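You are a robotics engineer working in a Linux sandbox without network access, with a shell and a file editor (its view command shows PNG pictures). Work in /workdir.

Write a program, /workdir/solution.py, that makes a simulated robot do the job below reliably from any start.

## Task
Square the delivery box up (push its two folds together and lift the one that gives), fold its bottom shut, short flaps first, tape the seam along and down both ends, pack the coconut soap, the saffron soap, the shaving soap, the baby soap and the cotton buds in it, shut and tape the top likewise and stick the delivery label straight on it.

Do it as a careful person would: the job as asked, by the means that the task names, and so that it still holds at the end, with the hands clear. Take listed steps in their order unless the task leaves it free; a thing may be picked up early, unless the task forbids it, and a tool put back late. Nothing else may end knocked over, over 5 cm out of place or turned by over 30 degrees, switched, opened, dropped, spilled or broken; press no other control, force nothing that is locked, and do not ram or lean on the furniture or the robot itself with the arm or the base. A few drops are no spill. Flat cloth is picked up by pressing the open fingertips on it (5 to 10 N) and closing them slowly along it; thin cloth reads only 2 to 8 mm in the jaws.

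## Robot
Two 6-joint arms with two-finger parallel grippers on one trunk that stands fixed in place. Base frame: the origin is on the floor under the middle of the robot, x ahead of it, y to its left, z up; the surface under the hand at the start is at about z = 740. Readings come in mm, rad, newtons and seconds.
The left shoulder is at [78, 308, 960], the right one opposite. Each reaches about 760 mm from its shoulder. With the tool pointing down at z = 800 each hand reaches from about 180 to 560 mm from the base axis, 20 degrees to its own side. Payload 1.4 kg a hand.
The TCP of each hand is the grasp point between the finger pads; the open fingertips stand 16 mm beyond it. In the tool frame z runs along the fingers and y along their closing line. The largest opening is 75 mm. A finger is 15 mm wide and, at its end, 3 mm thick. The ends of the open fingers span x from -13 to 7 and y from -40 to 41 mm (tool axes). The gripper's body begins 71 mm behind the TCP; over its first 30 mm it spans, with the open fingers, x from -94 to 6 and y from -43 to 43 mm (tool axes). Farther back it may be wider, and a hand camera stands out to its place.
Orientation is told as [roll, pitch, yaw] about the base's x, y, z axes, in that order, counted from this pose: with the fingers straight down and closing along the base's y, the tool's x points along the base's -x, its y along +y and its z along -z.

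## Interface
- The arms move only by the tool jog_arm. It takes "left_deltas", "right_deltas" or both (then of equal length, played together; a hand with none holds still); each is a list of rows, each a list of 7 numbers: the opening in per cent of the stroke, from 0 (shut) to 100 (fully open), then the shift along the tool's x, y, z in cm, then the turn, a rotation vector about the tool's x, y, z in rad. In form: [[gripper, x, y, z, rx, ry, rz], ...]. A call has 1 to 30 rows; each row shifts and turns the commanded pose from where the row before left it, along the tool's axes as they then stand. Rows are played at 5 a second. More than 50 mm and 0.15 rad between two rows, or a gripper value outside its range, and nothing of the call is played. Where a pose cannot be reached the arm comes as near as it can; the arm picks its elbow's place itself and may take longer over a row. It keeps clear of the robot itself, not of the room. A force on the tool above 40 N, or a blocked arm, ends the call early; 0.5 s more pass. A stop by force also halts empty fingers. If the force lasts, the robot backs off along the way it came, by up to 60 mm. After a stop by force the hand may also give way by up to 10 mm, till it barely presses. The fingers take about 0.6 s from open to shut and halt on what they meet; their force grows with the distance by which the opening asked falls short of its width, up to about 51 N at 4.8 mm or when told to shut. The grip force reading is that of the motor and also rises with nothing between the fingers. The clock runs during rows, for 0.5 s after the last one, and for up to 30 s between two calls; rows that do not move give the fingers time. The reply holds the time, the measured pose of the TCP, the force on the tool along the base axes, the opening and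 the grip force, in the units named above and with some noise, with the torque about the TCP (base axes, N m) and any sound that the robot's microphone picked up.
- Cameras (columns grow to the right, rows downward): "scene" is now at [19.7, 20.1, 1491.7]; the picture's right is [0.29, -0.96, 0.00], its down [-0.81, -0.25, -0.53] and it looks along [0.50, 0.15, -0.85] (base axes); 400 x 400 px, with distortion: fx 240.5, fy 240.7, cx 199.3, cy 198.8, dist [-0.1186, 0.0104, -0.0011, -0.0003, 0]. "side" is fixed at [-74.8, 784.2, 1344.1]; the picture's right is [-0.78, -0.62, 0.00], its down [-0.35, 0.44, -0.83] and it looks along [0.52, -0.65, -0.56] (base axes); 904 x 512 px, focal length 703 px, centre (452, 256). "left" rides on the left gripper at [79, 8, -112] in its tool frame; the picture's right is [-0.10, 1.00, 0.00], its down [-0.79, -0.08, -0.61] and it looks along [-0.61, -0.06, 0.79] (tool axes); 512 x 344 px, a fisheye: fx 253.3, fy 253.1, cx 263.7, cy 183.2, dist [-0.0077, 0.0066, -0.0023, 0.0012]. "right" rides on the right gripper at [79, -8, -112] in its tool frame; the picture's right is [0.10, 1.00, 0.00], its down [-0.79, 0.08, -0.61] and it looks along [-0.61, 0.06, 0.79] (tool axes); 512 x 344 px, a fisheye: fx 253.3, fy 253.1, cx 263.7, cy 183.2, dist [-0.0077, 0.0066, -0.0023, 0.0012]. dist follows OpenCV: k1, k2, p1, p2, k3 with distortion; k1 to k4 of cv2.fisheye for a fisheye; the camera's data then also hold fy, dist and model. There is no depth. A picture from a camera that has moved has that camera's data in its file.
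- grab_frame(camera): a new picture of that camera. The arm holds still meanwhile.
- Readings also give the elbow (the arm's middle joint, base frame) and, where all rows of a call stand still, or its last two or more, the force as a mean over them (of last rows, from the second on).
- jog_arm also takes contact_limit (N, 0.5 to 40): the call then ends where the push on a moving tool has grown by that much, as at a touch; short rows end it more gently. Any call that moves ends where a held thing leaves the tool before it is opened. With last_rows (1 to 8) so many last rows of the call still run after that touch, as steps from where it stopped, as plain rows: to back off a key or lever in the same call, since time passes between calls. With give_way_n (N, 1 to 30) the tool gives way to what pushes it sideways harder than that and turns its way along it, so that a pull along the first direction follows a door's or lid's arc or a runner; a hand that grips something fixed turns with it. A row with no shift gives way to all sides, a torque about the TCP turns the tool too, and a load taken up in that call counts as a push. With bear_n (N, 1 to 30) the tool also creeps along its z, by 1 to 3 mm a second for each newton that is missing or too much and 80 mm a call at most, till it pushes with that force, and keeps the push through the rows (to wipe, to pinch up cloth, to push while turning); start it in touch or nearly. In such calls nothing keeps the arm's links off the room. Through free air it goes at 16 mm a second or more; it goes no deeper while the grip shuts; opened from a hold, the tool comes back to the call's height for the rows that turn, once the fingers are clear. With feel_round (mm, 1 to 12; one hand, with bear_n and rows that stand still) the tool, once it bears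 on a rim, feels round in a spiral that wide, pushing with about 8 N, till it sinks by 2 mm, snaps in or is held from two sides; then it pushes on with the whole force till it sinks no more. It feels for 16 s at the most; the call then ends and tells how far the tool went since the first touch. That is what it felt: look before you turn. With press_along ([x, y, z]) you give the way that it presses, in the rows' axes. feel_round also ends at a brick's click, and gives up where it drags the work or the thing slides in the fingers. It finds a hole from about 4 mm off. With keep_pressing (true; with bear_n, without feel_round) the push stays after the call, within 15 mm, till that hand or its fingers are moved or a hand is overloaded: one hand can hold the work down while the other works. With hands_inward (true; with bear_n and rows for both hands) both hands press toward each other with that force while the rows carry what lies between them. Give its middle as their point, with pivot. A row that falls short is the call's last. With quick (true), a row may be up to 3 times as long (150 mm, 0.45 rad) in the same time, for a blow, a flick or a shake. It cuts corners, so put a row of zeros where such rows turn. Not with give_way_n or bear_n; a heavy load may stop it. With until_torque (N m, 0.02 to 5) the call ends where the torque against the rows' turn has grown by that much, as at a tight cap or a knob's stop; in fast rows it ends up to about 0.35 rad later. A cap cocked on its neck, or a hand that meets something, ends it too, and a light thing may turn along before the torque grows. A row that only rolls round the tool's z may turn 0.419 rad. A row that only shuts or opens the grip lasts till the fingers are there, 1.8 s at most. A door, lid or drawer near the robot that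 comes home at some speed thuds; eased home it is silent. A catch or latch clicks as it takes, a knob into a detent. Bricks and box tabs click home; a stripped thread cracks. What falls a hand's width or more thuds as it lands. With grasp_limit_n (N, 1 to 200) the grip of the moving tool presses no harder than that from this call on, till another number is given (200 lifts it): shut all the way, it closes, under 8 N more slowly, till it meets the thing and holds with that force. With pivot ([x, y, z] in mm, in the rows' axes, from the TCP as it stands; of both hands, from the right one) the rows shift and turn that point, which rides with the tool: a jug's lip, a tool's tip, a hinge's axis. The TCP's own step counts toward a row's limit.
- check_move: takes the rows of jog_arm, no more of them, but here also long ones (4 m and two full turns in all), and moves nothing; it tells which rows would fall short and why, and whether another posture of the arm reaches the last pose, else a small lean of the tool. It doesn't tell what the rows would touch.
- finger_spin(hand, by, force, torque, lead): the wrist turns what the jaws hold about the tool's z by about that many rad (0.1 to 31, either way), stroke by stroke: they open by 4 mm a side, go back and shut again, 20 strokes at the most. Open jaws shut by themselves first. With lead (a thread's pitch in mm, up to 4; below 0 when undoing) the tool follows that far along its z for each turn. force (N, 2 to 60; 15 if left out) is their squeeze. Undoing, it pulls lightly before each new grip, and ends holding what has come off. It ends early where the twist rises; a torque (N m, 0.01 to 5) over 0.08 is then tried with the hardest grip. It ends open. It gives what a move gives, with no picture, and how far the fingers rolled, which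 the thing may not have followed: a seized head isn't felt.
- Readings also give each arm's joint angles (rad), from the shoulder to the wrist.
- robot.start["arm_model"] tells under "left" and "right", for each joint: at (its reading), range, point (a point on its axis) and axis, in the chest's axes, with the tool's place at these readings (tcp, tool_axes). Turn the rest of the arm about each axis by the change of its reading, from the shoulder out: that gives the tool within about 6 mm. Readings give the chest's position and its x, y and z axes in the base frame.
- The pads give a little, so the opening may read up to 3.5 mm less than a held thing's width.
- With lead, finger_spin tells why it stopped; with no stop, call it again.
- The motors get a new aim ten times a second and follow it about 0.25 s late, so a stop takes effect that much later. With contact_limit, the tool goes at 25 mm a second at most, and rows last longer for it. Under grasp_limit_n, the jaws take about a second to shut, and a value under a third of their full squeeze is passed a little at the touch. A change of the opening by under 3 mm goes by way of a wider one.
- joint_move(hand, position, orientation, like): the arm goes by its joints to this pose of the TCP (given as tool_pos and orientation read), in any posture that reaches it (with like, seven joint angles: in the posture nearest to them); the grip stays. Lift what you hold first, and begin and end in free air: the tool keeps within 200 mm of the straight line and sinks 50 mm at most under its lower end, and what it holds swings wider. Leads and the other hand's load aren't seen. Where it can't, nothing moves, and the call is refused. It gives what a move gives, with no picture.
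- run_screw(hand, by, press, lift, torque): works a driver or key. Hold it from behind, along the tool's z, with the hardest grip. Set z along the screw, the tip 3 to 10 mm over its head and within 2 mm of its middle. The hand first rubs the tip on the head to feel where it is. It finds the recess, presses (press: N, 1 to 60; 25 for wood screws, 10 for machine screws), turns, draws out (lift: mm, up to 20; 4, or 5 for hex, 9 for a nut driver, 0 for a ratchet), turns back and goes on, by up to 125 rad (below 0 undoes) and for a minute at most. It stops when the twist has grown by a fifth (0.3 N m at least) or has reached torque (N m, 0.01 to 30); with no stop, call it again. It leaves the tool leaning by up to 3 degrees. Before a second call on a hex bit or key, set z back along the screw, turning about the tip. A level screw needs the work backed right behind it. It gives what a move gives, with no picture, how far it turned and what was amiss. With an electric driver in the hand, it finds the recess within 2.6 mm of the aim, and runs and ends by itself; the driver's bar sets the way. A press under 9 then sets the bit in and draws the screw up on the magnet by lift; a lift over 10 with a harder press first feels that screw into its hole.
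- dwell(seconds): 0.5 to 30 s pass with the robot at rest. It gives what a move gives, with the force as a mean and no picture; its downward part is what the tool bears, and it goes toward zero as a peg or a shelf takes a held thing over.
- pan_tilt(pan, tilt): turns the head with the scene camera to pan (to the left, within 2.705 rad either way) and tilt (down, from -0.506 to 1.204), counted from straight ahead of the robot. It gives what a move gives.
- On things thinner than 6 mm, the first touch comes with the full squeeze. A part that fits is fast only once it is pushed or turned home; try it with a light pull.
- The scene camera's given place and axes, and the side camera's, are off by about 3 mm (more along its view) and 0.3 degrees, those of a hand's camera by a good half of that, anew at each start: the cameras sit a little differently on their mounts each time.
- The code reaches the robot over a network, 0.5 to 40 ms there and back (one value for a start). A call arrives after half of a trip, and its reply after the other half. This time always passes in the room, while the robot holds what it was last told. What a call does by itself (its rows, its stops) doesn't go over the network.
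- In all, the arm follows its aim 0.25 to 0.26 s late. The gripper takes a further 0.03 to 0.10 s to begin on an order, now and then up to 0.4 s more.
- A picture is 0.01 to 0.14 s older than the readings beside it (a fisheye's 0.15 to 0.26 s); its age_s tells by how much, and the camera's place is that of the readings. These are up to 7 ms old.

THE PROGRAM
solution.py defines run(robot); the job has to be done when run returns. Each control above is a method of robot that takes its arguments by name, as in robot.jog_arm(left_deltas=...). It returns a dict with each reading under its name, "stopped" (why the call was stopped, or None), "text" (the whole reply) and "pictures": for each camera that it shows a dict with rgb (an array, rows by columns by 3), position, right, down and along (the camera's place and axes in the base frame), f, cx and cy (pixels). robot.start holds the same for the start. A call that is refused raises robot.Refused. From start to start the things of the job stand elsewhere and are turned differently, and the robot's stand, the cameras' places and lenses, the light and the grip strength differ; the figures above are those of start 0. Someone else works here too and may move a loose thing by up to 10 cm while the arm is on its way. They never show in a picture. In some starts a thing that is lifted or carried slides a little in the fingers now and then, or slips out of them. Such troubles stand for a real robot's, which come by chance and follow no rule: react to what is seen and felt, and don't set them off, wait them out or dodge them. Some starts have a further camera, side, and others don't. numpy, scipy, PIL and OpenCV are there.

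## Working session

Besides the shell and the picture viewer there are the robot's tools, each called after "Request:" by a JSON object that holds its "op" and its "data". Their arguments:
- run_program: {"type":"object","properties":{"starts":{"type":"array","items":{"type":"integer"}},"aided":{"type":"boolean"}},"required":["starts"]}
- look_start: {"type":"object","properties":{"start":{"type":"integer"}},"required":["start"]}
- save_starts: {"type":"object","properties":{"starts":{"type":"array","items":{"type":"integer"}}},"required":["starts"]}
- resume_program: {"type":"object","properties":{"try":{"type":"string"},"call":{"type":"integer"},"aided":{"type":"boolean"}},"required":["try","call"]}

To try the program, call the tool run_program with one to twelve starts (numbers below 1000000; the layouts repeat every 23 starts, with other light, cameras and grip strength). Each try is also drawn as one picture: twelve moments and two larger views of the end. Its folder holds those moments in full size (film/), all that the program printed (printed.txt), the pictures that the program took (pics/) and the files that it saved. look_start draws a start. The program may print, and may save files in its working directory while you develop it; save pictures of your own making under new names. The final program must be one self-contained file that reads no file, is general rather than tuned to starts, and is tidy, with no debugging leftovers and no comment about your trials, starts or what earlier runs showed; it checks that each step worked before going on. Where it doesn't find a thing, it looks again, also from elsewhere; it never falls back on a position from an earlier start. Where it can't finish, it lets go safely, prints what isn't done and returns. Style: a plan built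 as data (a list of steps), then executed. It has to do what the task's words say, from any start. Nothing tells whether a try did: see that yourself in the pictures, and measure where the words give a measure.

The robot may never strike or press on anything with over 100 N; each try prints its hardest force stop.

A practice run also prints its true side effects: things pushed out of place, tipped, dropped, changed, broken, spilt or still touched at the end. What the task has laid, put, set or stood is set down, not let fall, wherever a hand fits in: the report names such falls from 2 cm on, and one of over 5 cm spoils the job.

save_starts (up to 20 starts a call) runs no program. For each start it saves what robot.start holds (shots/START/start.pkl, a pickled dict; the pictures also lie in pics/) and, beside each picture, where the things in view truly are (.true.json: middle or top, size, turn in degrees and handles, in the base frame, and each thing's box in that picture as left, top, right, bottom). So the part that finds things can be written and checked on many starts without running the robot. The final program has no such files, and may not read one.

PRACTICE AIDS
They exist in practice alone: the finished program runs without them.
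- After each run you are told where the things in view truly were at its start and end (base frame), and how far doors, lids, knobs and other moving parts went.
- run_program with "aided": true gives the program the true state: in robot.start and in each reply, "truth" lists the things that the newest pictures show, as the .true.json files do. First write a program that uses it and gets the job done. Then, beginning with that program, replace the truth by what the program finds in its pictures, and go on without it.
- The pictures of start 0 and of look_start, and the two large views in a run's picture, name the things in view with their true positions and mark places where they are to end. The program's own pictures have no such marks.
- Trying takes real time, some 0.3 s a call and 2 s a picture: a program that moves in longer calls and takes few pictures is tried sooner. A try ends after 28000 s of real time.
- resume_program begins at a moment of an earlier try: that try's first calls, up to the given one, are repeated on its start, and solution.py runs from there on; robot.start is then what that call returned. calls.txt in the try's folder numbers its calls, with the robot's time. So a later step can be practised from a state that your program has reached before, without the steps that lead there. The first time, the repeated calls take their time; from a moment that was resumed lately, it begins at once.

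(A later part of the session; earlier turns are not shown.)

View /workdir/view/a.jpg

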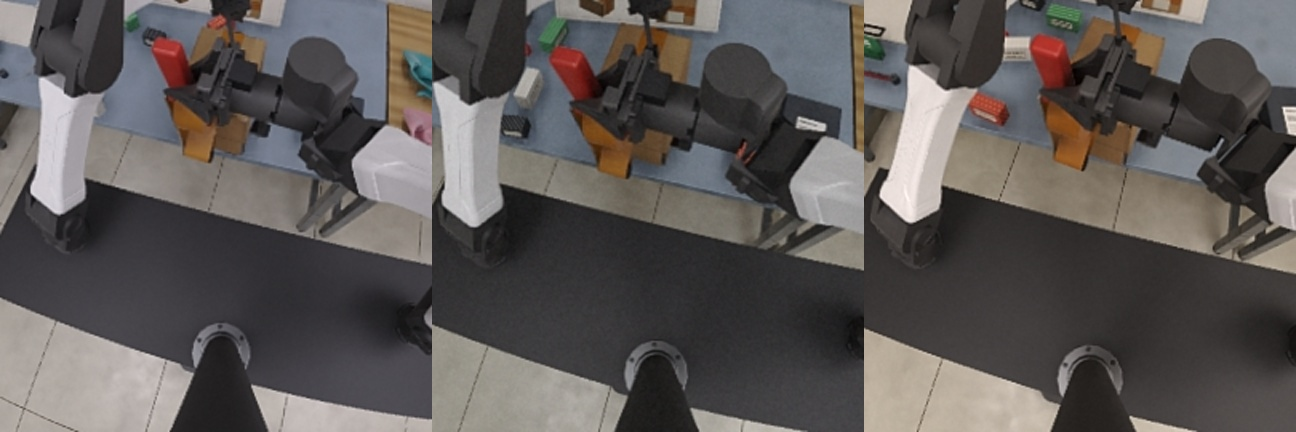

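```bash
cd /workdir; ls; wc -l src/*.py; cat src/j_tape.py
```

```text
dev
pics
runs
shots
solution.py
src
start0
view
   240 src/a_geom.py
   118 src/b_model.py
    72 src/c_body.py
   405 src/d_rig.py
   215 src/e_sight.py
   144 src/f_things.py
   277 src/g_job.py
   371 src/h_box.py
   380 src/i_goods.py
   372 src/j_tape.py
   134 src/k_label.py
   252 src/l_plan.py
  2980 total
from i_goods import *

# ----------------------------------------------------------------------------------------------
# Taping
# ----------------------------------------------------------------------------------------------

GUN_GRASP = GUN_LYING @ pose((-48, -17.5, -5), tool_axes(-Z, -Y))
GUN_WEIGHT, GUN_CENTRE, GUN_SAG = 3.9, vec(33, 3, 27), vec(0, 0, 5.5)
ROLLER, ROLLER_RADIUS = vec(141, -50, 29), 12.5
END, LID = LENGTH / 2 + CARD, HALF_HEIGHT["front"] + CARD / 2
FAR, TOP_FACE, NEAR = X, Z, -X
WALL_HIGH, WALL_LOW, WALL_RIPS = 38.0, -2.0, 3
SWUNG_BACK = (30, 0, 60)
# Pressed on the near wall, the soft wrist lets the gun swerve to the left.
AGAINST_SWERVE = shifted(turn_about(NEAR * END, Z, -2 * DEG), -2 * Y)
SEAM_SPOTS = np.linspace(95, -94, 12)
TAPE_PER_RIP, ROLLER_PRESS, FLAP_PRESS = 17.0, 5.5, 14.0
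FLANK = vec(7, 0, -8)


def rolling(F, grasp, face, place, press=0.0, out=0.0):
    """The aim that has the gun's roller on a face of the box, at a height on a wall or an x on the top."""
    spot = vec(place, 0, LID) if face is TOP_FACE else face * END + Z * place
    pitch = np.interp(out, (20, 60), (39, 82)) if face is NEAR else np.interp(place, (20, 85 if face is FAR else END), (86, 72))
    gun = F @ pose(spot + GUN_SAG + face * (ROLLER_RADIUS + out), rot(Y, pitch * DEG) @ rot(X, SQUARE)) @ pose(-ROLLER)
    return Aim(gun @ grasp, -press * F[:3, :3] @ face, apply(inv(grasp), ROLLER))


def leaning(place, grasp, lean, loose):
    """The tool's pose when it leans about the handle, by `loose` against the gun and by the rest with it."""
    edge = vec(0, -math.copysign(63, lean), 0)
    return place @ turn_about(edge, X, lean - loose) @ grasp @ pose(R=rot(X, loose))


def moved(place, values):
    return shifted(place, (*values[:2], 0)) @ pose(R=rot(Z, values[2] * DEG))


def round_the_gun(job):
    """What stands about whenever the gun is taken: by then the box is ready for taping."""
    flaps = {(wall, end): 50 * DEG * (end == BOTTOM) * (1 + 0.7 * (wall in WALLS[1::2])) for wall, end in FLAPS}
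    return job.blocks(["table", "gun", "box", *job.packed]) + Box(job.stations["taping"], SQUARE, flaps).blocks


def gun_lean(job, place, grasp=GUN_GRASP, most=None, blocks=None):
    """The ease of taking the gun square there, and how far the hand leans about the handle for it."""
    def score(lean):
        T = leaning(place, grasp, lean, lean)
        poses = [T, T @ pose((0, 0, -45)), job.above("right", T, 85), leaning(place, grasp, lean, 0)]
        return min(6, job.ease("right", poses, blocks, 48, touched=FIXED["table"])) - 2 * abs(lean), lean

    blocks = blocks or round_the_gun(job)
    return max(score(lean * DEG) for lean in range(-20, (most or job.steepest_lean) + 1, 2))


def resting_place(job):
    """The gun's own place or, where the hand would lean too far there, the nearest free one where it need not."""
    def score(values, floor):
        T, lean, cost = moved(job.gun_home, values), values[3] * DEG, np.linalg.norm(values * (1, 1, 4, 0)) / 25 + values[3] / 10
        points, midway = apply(T, body), apply(moved(job.gun_home, values / 2), body)
        room = min(8, block_distance(blocks, points).min() - 12, block_distance(goods + blocks[:1], points).min() - 35,
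                   job.spare(points).min() + 15, block_distance(blocks, midway).min())
        poses = [leaning(T, GUN_GRASP, lean, loose) @ pose((0, 0, back)) for loose in (lean, 0) for back in (0, -45, -85)]
        return min(room, job.ease("right", poses, blocks, 48, None, floor + cost, FIXED["table"])) - cost

    if gun_lean(job, job.gun_home)[0] > 0:
        return job.gun_home
    blocks, body = round_the_gun(job) + job.box.blocks, lattice(KINDS["gun"].solid, 30)
    goods = [part for name in GOODS if name in job.places for part in job.things[name]]
    ease, values = best_choice(score, (-170, -90, -25, 10), (0, 120, 25, job.steepest_lean - 3), [(-60, 0, 0, 22)], 600)
    job.note("rest", ease, values)
    return moved(job.gun_home, values)


def slide_gun(job, goal, slack):
    """Takes the handle across its corners, the hand leaning far, and slides the gun to about `slack` from the goal."""
    def grasp(values):
        along, lean, pitch = values[:3]
        return shifted(GUN_GRASP, (along, 0, 5)) @ pose(R=rot(X, lean * DEG) @ rot(Y, pitch * DEG)) @ pose((0, -4, -6))

    def score(values, floor):
        poses = [place @ grasp(values) for place in (job.places["gun"], moved(goal, values[3:]))]
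        poses += [blend(*poses, 0.5)] + [job.above("right", T, back) for T in poses for back in (40, 85)]
        ease = job.ease("right", poses, job.blocks(["gun", "table"]), 56, None, floor, FIXED["table"])
        cost = np.abs(values) @ (0.02, 0.05, 0.05, 0.05, 0.05, 0.2) + max(0, np.hypot(*values[3:5]) - slack) / 2
        return min(10, ease, 3 * ease) - cost

    def choose():
        ease, values = best_choice(score, (-85, 36, -35, -50, -30, -slack / 2), (0, 64, 35, 50, 30, slack / 2),
                                   [(0, 48, 0, 0, 0, 0), (-80, 55, 0, 0, 0, 0)], 800)
        job.note("slide", ease, values)
        return "right", grasp(values), 56, moved(goal, values[3:])

    arm, place = job.arms["right"], reach_for_gun(job, choose)[1]
    job.grip(right=0)
    if arm.gap < 18:
        raise Trouble("the fingers missed the tape gun's handle")
    start, end = arm.aim.pose, place @ inv(job.places.pop("gun")) @ arm.aim.pose
    for share in [*np.linspace(0, 1, int(apart(start, end)[0] / 15) + 2)[1:], 1]:
        job.feel(most=GENTLE, right=shifted(blend(start, end, share), 2 * Z))
    job.follow(right=arm.tool())
    leave_gun(job, place, 56)


def draw_gun_near(job):
    """Slides the gun to its resting place if it cannot be taken square where it lies."""
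    for _ in range(3):
        if "gun" not in job.places:
            look_anew(job, "gun")
        ease = gun_lean(job, job.places["gun"])[0]
        goal = job.places["gun"] if ease > 0 else resting_place(job)
        if gun_lean(job, goal)[0] < ease + 3:
            return
        slide_gun(job, goal, 0)


def reach_for_gun(job, choose):
    """The gun's own place is where it lies when the fingers first come round it."""
    untouched = job.places.get("gun") is job.gun_home and not job.gun_used
    choice = reach_for(job, "gun", choose)
    job.gun_home, job.gun_used = job.places["gun"] if untouched else job.gun_home, True
    return choice


def leave_gun(job, place, gap):
    job.grip(right=gap)
    job.put("gun", place)
    job.follow(right=[job.above("right", job.arms["right"].aim.pose, back) for back in (40, 85)])
    job.grip(right=STROKE)
    still_there(job, "right", "gun")
    if "gun" not in job.places:
        look_anew(job, "gun")


def take_gun(job):
    """Grips the gun's handle; the gun comes round square to the jaws as they shut."""
    def choose():
        ease, lean = gun_lean(job, job.places["gun"])
        job.note("gun lean", ease, lean / DEG)
        if ease < -7:
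            raise Trouble("the tape gun lies out of reach")
        return "right", GUN_GRASP @ pose(R=rot(X, lean)), 48

    if "right" in job.held:
        return
    draw_gun_near(job)
    arm = job.arms["right"]
    reach_for_gun(job, choose)
    job.grip(right=0)
    job.note("gun gap", arm.gap)
    if not 18 < arm.gap < 27:
        job.steepest_lean = max(22, job.steepest_lean - 2)
        raise Trouble("the tape gun's handle does not sit square in the fingers")
    hold(job, "right", "gun", GUN_GRASP, GUN_WEIGHT, GUN_CENTRE)
    job.follow(right=[job.above("right", arm.aim.pose, rise, Z) for rise in (15, 100)])


def lay_gun_down(job):
    """Stands the gun on its edge, and lets it roll flat between the loosening jaws."""
    if "right" not in job.held:
        return
    arm, grasp = job.arms["right"], job.held["right"][1]
    balls, arm.carried = arm.carried, None
    place = resting_place(job)
    lean = gun_lean(job, place, grasp, 40)[1]
    arm.carried = balls
    on_edge = leaning(place, grasp, lean, 0)
    job.travel(right=job.above("right", on_edge, 90, Z))
    job.arrive(right=shifted(on_edge, 3 * Z))
    arm.carry()
    job.follow(right=on_edge)
    del job.held["right"]
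    for loose in np.linspace(0, lean, int(abs(lean) / (14 * DEG)) + 1)[1:]:
        job.open_to(right=22 * math.cos(loose) + 26 * abs(math.sin(loose)))
        job.follow(4, right=leaning(place, grasp, lean, loose))
    leave_gun(job, place, 48)


def put_gun_back(job):
    lay_gun_down(job)
    for _ in range(4):
        if "gun" not in job.places:
            look_anew(job, "gun")
        if max(vec(*apart(job.places["gun"], job.gun_home)) / (36, 20 * DEG)) < 1:
            return
        if gun_lean(job, job.gun_home)[0] > 0:
            take_gun(job)
            lay_gun_down(job)
        else:
            slide_gun(job, job.gun_home, 22)
    raise Trouble("the tape gun is not back in its place")


def backing(F, values, out=0.0, force=0.0):
    """The aim that has the shut fingertips high on the near wall; values are the hand's yaw, lean and roll."""
    R = aimed(*values * DEG)
    reach = ((FINGER_BALLS[:2, :3] - TIP) @ R[0] + FINGER_BALLS[:2, 3]).max()
    return tip_at(apply(F, (-END - reach - out, 0, WALL_HIGH)), F[:3, :3] @ R, force * F[:3, 0])


def holding_flaps(F, values, out=0.0, force=0.0):
    """The aim that has a fingertip on each long flap; values are the place along the seam, the yaw and the lean."""
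    spot = (values[0], 0, LID + 2.4 * out + 7 * math.sin(values[2] * DEG))
    return tip_at(apply(F, spot), F[:3, :3] @ aimed(*values[1:] * DEG), -force * Z)


def hooking(F, values, out=0.0, force=0.0):
    """The aim that has the shut fingers' flank on the far edge; values are the hand's pitch, tilt and roll."""
    R = F[:3, :3] @ rot(Y, -values[0] * DEG)
    T = pose(apply(F, (END - 2.6, 0, LID - 2.4)) + out * R[:, 0], R @ rot(X, -values[1] * DEG) @ aimed(0, 0, values[2] * DEG))
    return Aim(T @ pose(-FLANK), -R[:, 0] * force / math.cos(values[0] * DEG), FLANK)


def plan_helper(job, F, gun_aims, family, low, high, gap, force):
    """The best of a family of aims for the left hand, which keep clear of the right arm with the gun."""
    blocks, beside = job.blocks(["box"]), job.arms["right"].swept([aim.pose for aim in gun_aims])
    box = job.box.changed(flaps={(wall, job.box.upper_end): SQUARE for wall in WALLS if family is holding_flaps})

    def score(values, floor):
        aims = [family(F, values, 0, force), family(F, values, 25)]
        return min(job.ease("left", aims, blocks, gap, beside, floor), 36 + 2 * job.ease("left", aims[:1], box.blocks, gap))

    ease, values = best_choice(score, low, high, tries=200, enough=25)
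    job.note("helper", ease, values)
    if ease < 0:
        raise Trouble("the left hand has no room to steady the box")
    job.open_to(left=gap)
    return lambda *arguments: family(F, values, *arguments)


def roll_along(job, F, grasp, face, start, end, steady=None):
    """Rolls the tape on in short steps and lifts the roller; returns how many of the rips due were not heard."""
    def step(place, press, out=0.0):
        job.feel(right=rolling(F, grasp, face, place, press, out), **({"left": steady(0, press)} if steady else {}))
        return (apply(inv(F) @ arm.tool() @ inv(grasp), ROLLER) - GUN_SAG)[0 if face is TOP_FACE else 2]

    def roll_from(first):
        for _ in range(3):
            if abs(step(first, 0, 4) - first) < 2:
                break
        step(first, 2)
        for place in [*np.linspace(first, end - 3 * way, int(abs(end - first) / 6) + 1), end, end + 3 * way]:
            reached = step(place, ROLLER_PRESS + job.failures)
            job.note("|", f"{reached:.0f}:{job.rips()}")
            if job.rips() >= due and (end - reached) * way < 10:
                return True

    arm, way = job.arms["right"], np.sign(end - start)
    job.heard, due = "", 1 + round(abs(end - start) / TAPE_PER_RIP)
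    # The light box may ride up with the roller; it settles when the roller is set down anew.
    any(roll_from(first) for first in ([start, end - 6] if face is FAR else [start]))
    off = [shifted(arm.aim.pose, out * F[:3, :3] @ face) for out in (0, 60 if face is TOP_FACE else 16)]
    job.follow(8, right=off, **({"left": [steady(0), steady(25)]} if steady else {}))
    return max(0, due - job.rips())


def leave_the_seam(job):
    """Draws the left hand back to where it sees the seam and is out of the gun's way."""
    F = job.box.frame()
    job.stand_back("left", clear_of=[rolling(F, GUN_GRASP, TOP_FACE, x, 0, out).pose for x in (END, 0, -END) for out in (0, 60)])


def ready_to_tape(job):
    """Takes the gun if need be; returns the box's frame, the usual grasp shifted to where the roller is, and the views."""
    for _ in range(3):
        under_way = "right" in job.held and not job.failures
        take_gun(job)
        F, arm = job.box.frame(), job.arms["right"]
        if apart(arm.aim.pose, rolling(F, GUN_GRASP, TOP_FACE, 0).pose)[1] > 50 * DEG:
            job.travel(right=rolling(F, GUN_GRASP, TOP_FACE, 60, 0, 70))
        if not under_way:
            leave_the_seam(job)
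        views = job.look("scene", *SIDE)
        job.see_box(views[:2], rigid=True)
        grasp = see_hold(job, "right", views)
        if apart(grasp, GUN_GRASP)[1] < 9 * DEG:
            return job.box.frame(), shifted(GUN_GRASP, ROLLER - apply(GUN_GRASP @ inv(grasp), ROLLER)), views[:2]
        put_gun_back(job)
    raise Trouble("the tape gun does not stay straight in the fingers")


def tape_votes(job, views):
    """For each spot of the seam, how clearly it shows tape, which is warmer than the card beside it, or else glares."""
    gun = placed(job.arms["right"].tool() @ inv(job.held["right"][1]), KINDS["gun"].solid)
    points = apply(job.box.frame(), [[(x, y, LID) for y in (-42, -11, 11, 42)] for x in SEAM_SPOTS])
    votes = np.zeros(len(SEAM_SPOTS))
    for view in views:
        pixels, behind = view.project(points), view.covered([(T, half + 10) for T, half in gun])
        shown = view.usable(pixels) & (sample(behind.astype(np.float32), pixels) < 0.5)
        tints = sample(cv2.blur(view.tints, (3, 3)), pixels)
        if shown[:, ::3].any():
            warmth, _, lightness = np.moveaxis(tints - np.median(tints[:, ::3][shown[:, ::3]], 0), -1, 0)
            votes += (np.tanh((np.maximum(np.abs(warmth), lightness) - 0.07) / 0.05) * shown)[:, 1:3].sum(1)
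    job.note("tape", votes)
    return votes


def tape_end(job, face):
    """Rolls over an end of the box again while not all of the tape's rips have been heard there."""
    missed = []
    while len(missed) < 3 and 0 not in missed:
        F, grasp, _ = ready_to_tape(job)
        skew = wrap(heading(job.box.parts["right"][0][:3, 0]) - heading(F[:3, 0]), SQUARE)
        F = turn_about(apply(F, face * END), Z, skew) @ F
        # One rip short, the roller began too low; two short, it caught on the wall's top edge.
        top = WALL_HIGH - 2 + 4 * missed.count(1) - 3 * missed.count(2)
        missed.append(up_the_far_end(job, F, grasp) if face is FAR else down_the_near_end(job, F, grasp, top))
        job.note("|", "missed", missed[-1])
    if min(missed) > 1:
        raise Trouble("too little tape came off on the box's end")


def up_the_far_end(job, F, grasp):
    """Lays the tape up the far wall, with the left fingertips behind the near wall."""
    gun_aims = [rolling(F, grasp, FAR, z) for z in (WALL_LOW, WALL_HIGH)]
    steady = plan_helper(job, F, gun_aims, backing, (-70, 30, -90), (10, 75, 90), 0, ROLLER_PRESS)
    job.travel(right=rolling(F, grasp, FAR, WALL_HIGH, 0, 18), left=steady(25))
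    job.arrive(right=rolling(F, grasp, FAR, WALL_LOW, 0, 9), left=steady(0))
    return roll_along(job, F, grasp, FAR, WALL_LOW, WALL_HIGH, steady)


def tape_flaps_shut(job):
    """Lays the tape on the seam's far part, while the left hand holds the flaps shut."""
    F, grasp, _ = ready_to_tape(job)
    gun_aims = [rolling(F, grasp, TOP_FACE, x) for x in (END, 20)]
    steady = plan_helper(job, F, gun_aims, holding_flaps, (-65, -30, 15), (-45, 0, 45), 56, FLAP_PRESS)
    job.travel(right=rolling(F, grasp, FAR, LID + 10, 0, 16), left=steady(25))
    for out, gap in ((16, 56), (12, 56), (8, 56), (5, 40), (2, 26)):
        job.open_to(left=gap)
        job.feel(left=steady(out), right=rolling(F, grasp, FAR, LID + 22 - out / 2, 0, 12))
    job.feel(left=steady(0, FLAP_PRESS + job.failures))
    job.note("flaps held", -job.arms["left"].shortfall(), job.arms["left"].push(), job.arms["left"].lag())
    job.feel(12, right=rolling(F, grasp, TOP_FACE, SEAM_SPOTS[0] + 3, 0, 9))
    missed = roll_along(job, F, grasp, TOP_FACE, SEAM_SPOTS[0], SEAM_SPOTS[4])
    job.follow(left=[steady(0), steady(25)])
    if missed > 2:
        raise Trouble("too little tape came off on the flaps")
    job.put_box(job.box.changed(flaps={(wall, job.box.upper_end): SQUARE for wall in WALLS}))
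    leave_the_seam(job)


def tape_seam(job):
    """Rolls the tape on wherever the seam does not show any, and again wherever it still shows bare."""
    for least in (0.3, -0.6, -0.6, -0.6):
        F, grasp, views = ready_to_tape(job)
        bare = SEAM_SPOTS[tape_votes(job, views) < least]
        if not len(bare):
            return
        start = min(bare[0] + 3, SEAM_SPOTS[0])
        job.travel(right=rolling(F, grasp, TOP_FACE, start, 0, 30))
        job.feel(right=rolling(F, grasp, TOP_FACE, start, 0, 14))
        roll_along(job, F, grasp, TOP_FACE, start, bare[-1])
    raise Trouble("the seam still shows bare")


def down_the_near_end(job, F, grasp, top):
    """Lays the tape down the near wall in one stroke, with the left fingers' flank on the far edge, and tears it off."""
    def gun(*stage, trim=Aim.trim):
        aim = rolling(F @ AGAINST_SWERVE, grasp, NEAR, *stage)
        return Aim(aim.pose, aim.push, aim.at, trim)

    press = ROLLER_PRESS + job.failures
    steady = plan_helper(job, F, [gun(top), gun(WALL_LOW), gun(*SWUNG_BACK)], hooking, (15, -10, -30), (45, 45, 30), 0, press)
    job.travel(right=gun(*SWUNG_BACK), left=steady(25))
    job.arrive(right=gun(top, 0, 7), left=steady(0))
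    stroke = ((top, 2), (top, press), (WALL_LOW, press), (WALL_LOW, press), (WALL_LOW, 1), (WALL_LOW + 6, 0, 18), SWUNG_BACK)
    job.heard = ""
    job.follow((5, 5, 5, 5, 5, 12, 30), right=[gun(*stage, trim=job.arms["right"].aim.trim) for stage in stroke],
               left=[steady(0, stage[1]) for stage in stroke[:-1]] + [steady(25)])
    leave_the_seam(job)
    job.follow(right=gun(105, *SWUNG_BACK[1:]))
    return max(0, WALL_RIPS - job.rips())
```

```bash
cd /workdir; cat /tmp/e1.py; cat dev/st.sh; cat dev/go.sh; cat dev/drv.py
```

```text
from ed import *
f='src/j_tape.py'
cut(f,'def roll_along(','def ready_to_tape(','''def roll_along(job, F, grasp, start, end):
    """Rolls the tape on along the seam and lifts the roller; returns how many of the rips due were not heard."""
    def step(x, press, out=0.0):
        job.feel(right=rolling(F, grasp, TOP_FACE, x, press, out))
        return apply(inv(F) @ arm.tool() @ inv(grasp), ROLLER)[0]

    arm = job.arms["right"]
    job.rips, due = 0, 1 + round((start - end) / TAPE_PER_RIP)
    for _ in range(3):
        if abs(step(start, 0, 4) - start) < 2:
            break
    step(start, 2)
    for x in [*np.linspace(start, end, int((start - end) / 6) + 2), end - 1, end - 3]:
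        reached = step(x, ROLLER_PRESS + job.failures)
        job.note("|", f"{reached:.0f}:{job.rips}")
        if job.rips >= due and reached < end + 10:
            step(reached, ROLLER_PRESS)
            break
    job.follow(8, right=[shifted(arm.aim.pose, rise * Z) for rise in (0, 60)])
    return max(0, due - job.rips)


def tape_wall(job, F, grasp, face, start, end, steady):
    """Rolls the tape on a wall in one stroke, and again if not all of its rips are heard."""
    most = 0
    for press in ROLLER_PRESS + vec(0, 0.8, 1.5):
        job.arrive(right=rolling(F, grasp, face, start, 0, 9), left=steady(0))
        job.rips = 0
        job.feel(right=rolling(F, grasp, face, start, 2), left=steady(0, 2))
        stroke = ((start, press), (end, press), (end, press), (end, 1), (end, 0, 16))
        job.follow(3, right=[rolling(F, grasp, face, *stage) for stage in stroke], left=[steady(0, stage[1]) for stage in stroke])
        most = max(most, job.rips)
        job.note("|", "wall", job.rips)
        if most >= WALL_RIPS:
            break
    job.follow(6, left=steady(25))
    if most < WALL_RIPS - 1:
        raise Trouble("too little tape came off on the box's end")


def leave_the_seam(job):
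    """Draws the left hand back to where it sees the seam and is out of the gun's way."""
    F = job.box.frame()
    job.stand_back("left", clear_of=[rolling(F, GUN_GRASP, TOP_FACE, x, 0, out).pose for x in (END, 0, -END) for out in (0, 60)])


''')
sub(f,'WALL_HIGH, WALL_LOW = 38.0, 6.0','WALL_HIGH, WALL_LOW, WALL_RIPS = 38.0, 0.0, 3')
sub(f,'''        views = job.look("scene", *SIDE) if under_way else job.watch_box("left") + job.look("right")
''','''        if not under_way:
            leave_the_seam(job)
        views = job.look("scene", *SIDE)
''')
sub(f,'''def bare_spots(job, views):
    """The spots along the seam that do not show the tape, which is warmer in colour than the card beside it."""''','''def tape_votes(job, views):
    """For each spot of the seam, how clearly it shows tape, which is warmer in colour than the card beside it."""''')
sub(f,'    return SEAM_SPOTS[votes <= 0]','    return votes')
sub(f,'''    """Rolls the tape on along the seam till none of it is bare."""
    for _ in range(4):
        F, grasp, views = ready_to_tape(job)
        bare = bare_spots(job, views)''','''    """Rolls the tape on wherever the seam does not show any, and again wherever it still shows bare."""
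    for least in (0.01, -0.01, -0.01, -0.01):
        F, grasp, views = ready_to_tape(job)
        bare = SEAM_SPOTS[tape_votes(job, views) < least]''')
sub(f,'roll_along(job, F, grasp, TOP_FACE, start, bare[-1])','roll_along(job, F, grasp, start, bare[-1])')
sub(f,'roll_along(job, F, grasp, TOP_FACE, SEAM_SPOTS[0], SEAM_SPOTS[4])','roll_along(job, F, grasp, SEAM_SPOTS[0], SEAM_SPOTS[4])')
sub(f,'''for wall in WALLS}))
    job.stand_back("left")''','''for wall in WALLS}))
    leave_the_seam(job)''')
sub(f,'''steady)
    job.stand_back("left")''','''steady)
    leave_the_seam(job)''')
sub(f,'tape_wall(job, F, grasp, FAR, WALL_LOW, WALL_HIGH, steady)','tape_wall(job, F, grasp, FAR, WALL_LOW, WALL_HIGH + 2, steady)')
sub(f,'''    F, right, blocks = job.box.frame(), job.arms["right"], job.blocks(["box"])
''','''    F, blocks, beside = job.box.frame(), job.blocks(["box"]), job.arms["right"].swept([aim.pose for aim in gun_aims])
''')
sub(f,'''    centres, radii = right.body(np.array([right.posture_for(aim.pose)[0] for aim in gun_aims]))
    beside = centres, np.tile(radii, len(gun_aims))
''','')
f='src/d_rig.py'
sub(f,'''    def posture_for(self, T):''','''    def swept(self, poses):
        centres, radii = self.body(np.array([self.posture_for(T)[0] for T in poses]))
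        return centres.reshape(-1, 3), np.tile(radii, len(poses))

    def posture_for(self, T):''')
f='src/g_job.py'
sub(f,'''        arm = self.arms[hand]
        (centres, radii), (others, sizes) = arm.body(np.array([arm.posture_for(T)[0] for T in poses])), self.beside(hand)
        if (cdist(centres.reshape(-1, 3), others[0]) - np.tile(radii, len(poses))[:, None] - sizes).min() < 40:''','''        (centres, radii), (others, sizes) = self.arms[hand].swept(poses), self.beside(hand)
        if (cdist(centres, others[0]) - radii[:, None] - sizes).min() < 40:''')
sub(f,'''    def view_of(self, hand, target, azimuths, elevations, distances):
        """A comfortable pose from which the hand's camera has a free view of the target."""
        blocks, beside = self.blocks(), self.beside(hand)
''','''    def view_of(self, hand, target, azimuths, elevations, distances, clear_of=()):
        """A comfortable pose for viewing the target, out of the way of the other hand's present and given poses."""
        blocks, beside = self.blocks(), self.other(hand).swept([self.other(hand).tool(), *clear_of])
''')
sub(f,'''    def stand_back(self, *hands):''','''    def stand_back(self, *hands, clear_of=()):''')
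sub(f,'(32, 56), (370, 450))','(32, 56), (370, 450), clear_of)')
sub(f,'''    def watch_box(self, *hands):
        self.stand_back(*hands or SIDE)
        return self.look("scene", *hands or SIDE)''','''    def watch_box(self):
        self.stand_back(*SIDE)
        return self.look("scene", *SIDE)''')
st () 
{ 
    awk -v a="STEP $2 " -v b="STEP $(($2+1)) " 'index($0,a)==1{p=1} index($0,b)==1{p=0} p' runs/${R:-092}_start$1/log.txt | head -${3:-14} | cut -c1-${4:-330}
}
walls () { for d in runs/${R}_start*; do s=${d##*start}; echo -n "$s: "; for k in $*; do echo -n "[$k:"; st $s $k 200 1900 | grep -o "missed [0-9]\|TROUBLE" | head -7| sed 's/missed //;s/TROUBLE/T/' | tr -d '\n'; echo -n "] "; done; echo -n " troubles: "; grep -c TROUBLE $d/log.txt;  done; for d in runs/${R}_start*; do grep "TROUBLE\|  !" $d/log.txt | cut -c1-190 | sed "s/^/${d##*start}/" | head -6; done; }
#!/bin/bash
# usage: go.sh 'drive args'
cat > /workdir/solution.py <<EOF
import sys; sys.path.insert(0,'/workdir/dev')
sys.modules.pop('drv',None)
from drv import *
def run(robot): drive(robot,$1)
EOF
"""development driver: logging, checkpoints, comparison with the truth"""
import sys,os,pickle,time,traceback,glob; sys.path.insert(0,'/workdir/src')
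for m in [m for m in sys.modules if m[1:2]=='_' and m[0].isalpha()]: del sys.modules[m]
from l_plan import *
import l_plan
def fmt(w):
    if isinstance(w,np.ndarray):
        if w.shape==(4,4): return '<%.0f %.0f %.0f>'%(*w[:2,3],heading(w[:3,0])/DEG)
        return '['+' '.join(fmt(x) for x in w)+']'
    if isinstance(w,(list,tuple)): return '('+' '.join(fmt(x) for x in w)+')'
    if isinstance(w,dict): return fmt(list(w.values()))
    if isinstance(w,(float,np.floating)): return ('%.0f' if abs(w)>=10 else '%.1f' if abs(w)>=1 else '%.2f')%w
    return str(w)
def say(*w): print(*map(fmt,w),flush=True)
def log(*w): open('log.txt','a').write(('' if w[0]=='|' else '\n')+' '.join(map(fmt,w))+' ')
def slim(v):
    import copy; v=copy.copy(v); v.tints=None; return v
def fat(v):
    l=np.log(cv2.GaussianBlur(v.rgb.astype(np.float32),(0,0),0.8)+10); r,g,b=l[...,0],l[...,1],l[...,2]
    v.tints=np.dstack([r-b,g-(r+b)/2,l.mean(2)])-v.bench.astype(np.float32); return v
class XJob(Job):
    n=0; t=0
    def call(s,control,**kw):
        r=Job.call(s,control,**kw); s.n+=1; s.t=r.get('t',s.t)
        if control!='grab_frame' and control!='dwell': s.truth={}
        for t in r.get('truth',[]) if control=='grab_frame' else []: s.truth[t['name']]=t
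        odd=[l for l in r['text'].split('\n') if not l.startswith(('t:','left_','right_','chest','head','taken','stops so far')) and 'joints allow' not in l and l.replace('rip','').strip(', ')!='heard:']
        if len(odd)==1 and 'snap' in odd[0] and not r['stopped']: log('|',odd[0][7:].replace('rip','r').replace('snap','S').replace(', ',''))
        elif odd or r['stopped']: log('  !',s.n,control,str(r['stopped'] or odd)[:260].split('; the comm')[0])
        if 'leant' in r['text'] and s.__dict__.get('leant',-9)<s.n-5:
            s.leant=s.n; P={}
            for c in ('scene','side'):
                try: P[c]=s.robot.grab_frame(camera=c); s.n+=1
                except Exception: pass
            pickle.dump((P,s.dump()),open(f'leant{s.n}.pkl','wb'))
        return r
    def look(s,*c):
        V=Job.look(s,*c)
        if s.keep: pickle.dump(([slim(v) for v in V],s.dump()),open(f'views{s.n}.pkl','wb'))
        return V
    def dump(s): return {k:v for k,v in s.__dict__.items() if k not in('robot','clutter','ground','spare_map','feel')}
    def note(s,*w):
        if w[0]=='|': return log(*w)
        if w[0]=='box': w=(w[0],w[1],np.r_[w[2][:2],w[2][2:]/DEG].round().astype(int))
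        if w[0]=='TROUBLE': w+=(' '.join(f'{f.name}:{f.lineno}' for f in traceback.extract_tb(w[1].__traceback__)[1:]),)
        log('  ',s.n,*w)
    def put_box(s,box):
        Job.put_box(s,box); T=s.truth; e=[]; fl=[]
        for k,(M,h) in box.parts.items():
            n='delivery box'+('' if k=='front' else f' {k} wall' if isinstance(k,str) else f' {k[0]} {"bottom" if k[1]>0 else "top"} flap')
            if n in T and 'centre' in T[n]:
                if isinstance(k,str): e.append(M[:3,3]-T[n]['centre'])
                elif k[1]==box.upper_end and abs(T[n].get('now',0))>2: fl.append('%s=%.0f'%(k[0][0],T[n]['now']))
        if e and 'off' not in s.__dict__: s.off=np.mean(e,0)*(1,1,0)
        if e or fl: log('|','err',*([max(e-s.off,key=np.linalg.norm).round().astype(int)] if e else []),*fl,*['c=%.0f'%T[n]['now'] for n in T if n.endswith(('right wall','left wall')) and 'now' in T[n]][:1])
    def put(s,name,P):
        Job.put(s,name,P); t=s.truth.get({'gun':'red tape gun','feeder':'delivery label'}.get(name,name))
        if t: log('|','err',(P[:2,3]-t['centre'][:2]-getattr(s,'off',Z)[:2]).round().astype(int),round(wrap(heading(P[:3,0])/DEG-t['yaw'],90)))
def drive(robot,ck=None,last=99,keep=False,hook=None,tries=1):
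    job=XJob(robot); job.truth={}; first=0
    if ck:
        first=ck[1]; d=pickle.load(open(sorted(glob.glob(f'/workdir/runs/{ck[0]}*'))[0]+f'/ck{first}.pkl','rb')); job.__dict__.update(d); job.things.update(FIXED)
        if 't' in robot.start:
            for a in job.arms.values(): a.read(robot.start)
    job.keep=keep; i=first-1
    if hook: hook(job)
    for i,(name,step,*args) in list(enumerate(PLAN))[first:last+1]:
        pickle.dump({k:v for k,v in job.__dict__.items() if k not in('robot','feel')},open(f'ck{i}.pkl','wb')); log(f'STEP {i} call {job.n} t {job.t:.0f}:',name); t=time.process_time()
        try:
            attempt(job,step,args,tries)
        except Exception as e:
            tb=traceback.extract_tb(e.__traceback__); m=f'FAILED step {i} call {job.n}: {e!r} '+' '.join(f'{f.name}:{f.lineno}' for f in tb[1:]); log(m); say(m if not isinstance(e,Trouble) else m[:24]); return job
        log('   cpu',time.process_time()-t)
    pickle.dump({k:v for k,v in job.__dict__.items() if k not in('robot','feel')},open(f'ck{i+1}.pkl','wb')); log(f'STEP {i+1} call {job.n} t {job.t:.0f}: end'); say('done',job.n,job.t)
    return job
def at_view(robot,run,n):
    "the job as it was at that look"
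    D=f'/workdir/runs/{run}'; job=XJob(robot); job.__dict__.update(pickle.load(open(sorted(glob.glob(D+'/ck*.pkl'),key=os.path.getmtime)[-1],'rb'))); job.__dict__.update(pickle.load(open(f'{D}/views{n}.pkl','rb'))[1]); job.truth={}; job.keep=False; return job
def why(job,hand,poses,blocks,gap=None,beside=None,floor=0,touched=()):
    a=job.arms[hand]; out=[]
    for T in poses:
        q,m=a.posture_for(T.pose if isinstance(T,Aim) else T); c,r=a.body(q,gap); c=c[0]
        jm=np.minimum(q-JOINT_LOW,JOINT_HIGH-q); o=[(100*m,'q%d'%(jm.argmin()+1) if jm.min()<=m+1e-2 else 'reach')]
        ids={id(b):n for n,B in job.things.items() for b in B}
        ds=[(block_distance([b],c)-r,ids.get(id(b),'?')) for b in blocks]+[(job.clutter(c)-r,'clutter')]
        if touched: ds.append((np.where(np.arange(len(r))<2*len(FINGER_BALLS),99,block_distance(touched,c)+10-r),'touched'))
        if beside is not None: ds.append(((cdist(c,beside[0].reshape(-1,3))-beside[1]).min(1)-10-r,'arm'))
        o+=[(d.min(),f'{n}/{d.argmin()}') for d,n in ds]; out.append('%.0f:%s'%min(o))
    return hand[0]+' '+' '.join(out)
def explain(job,mod):
    "after each best_choice in mod, tell what limits the best"
    def bc(score,*a,**k):
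        r=best_choice(score,*a,**k); e=job.ease; o=[]
        job.ease=lambda *a,**k:(o.append(why(job,*a,**k)),e(*a,**k))[1]; score(r[1],-np.inf); del job.ease
        if r[0]<3: log('      why',r[0],r[1],' | '.join(o))
        return r
    mod.best_choice=bc
def spy(job):
    "after each feel with the gun, log the truth"
    f=job.feel
    def feel(*a,**k):
        f(*a,**k)
        if 'right' not in k or 'right' not in job.held: return
        r=job.robot.grab_frame(camera='scene'); job.n+=1; T={t['name']:t for t in r['truth']}; g=T.get('red tape gun'); A=job.arms['right']; aim=A.aim
        ws=[T[n]['centre'] for n in ('delivery box','delivery box back wall') if n in T]; c=np.mean(ws,0)
        F=job.box.frame(); ro=apply(inv(F),apply(A.tool(),aim.at))
        al=unit(aim.push) if aim.push.any() else None
        log('     spy kin',ro.round(0),'foot',g and g['foot_top_z'][0]-c[2]+12.5,'gun',g and vec(*g['centre'])-c,g and g['tilt'],'box',c,T['delivery box']['yaw'],T['delivery box']['tilt'],'F',A.push(aim.at,al),'L',job.arms['left'].push())
    job.__dict__['feel']=feel
    XJob.__getstate__=lambda s:{k:v for k,v in s.__dict__.items() if k!='feel'}
def lags(job):
    "after each feel with the gun, log lags"
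    f=job.feel
    def feel(*a,**k):
        try: f(*a,**k)
        finally:
            if 'right' in k and 'right' in job.held:
                A=job.arms['right']; aim=k['right']; F=job.box.frame()
                if isinstance(aim,Aim): log('     at',apply(inv(F),apply(A.tool(),aim.at)),'aim',apply(inv(F),apply(aim.pose,aim.at)),'p',np.linalg.norm(aim.push),'lag',A.lag(),apart(A.command,A.reading),'trim',A.aim.trim,'F',A.push(aim.at),'L',-job.arms['left'].shortfall())
    job.__dict__['feel']=feel
```

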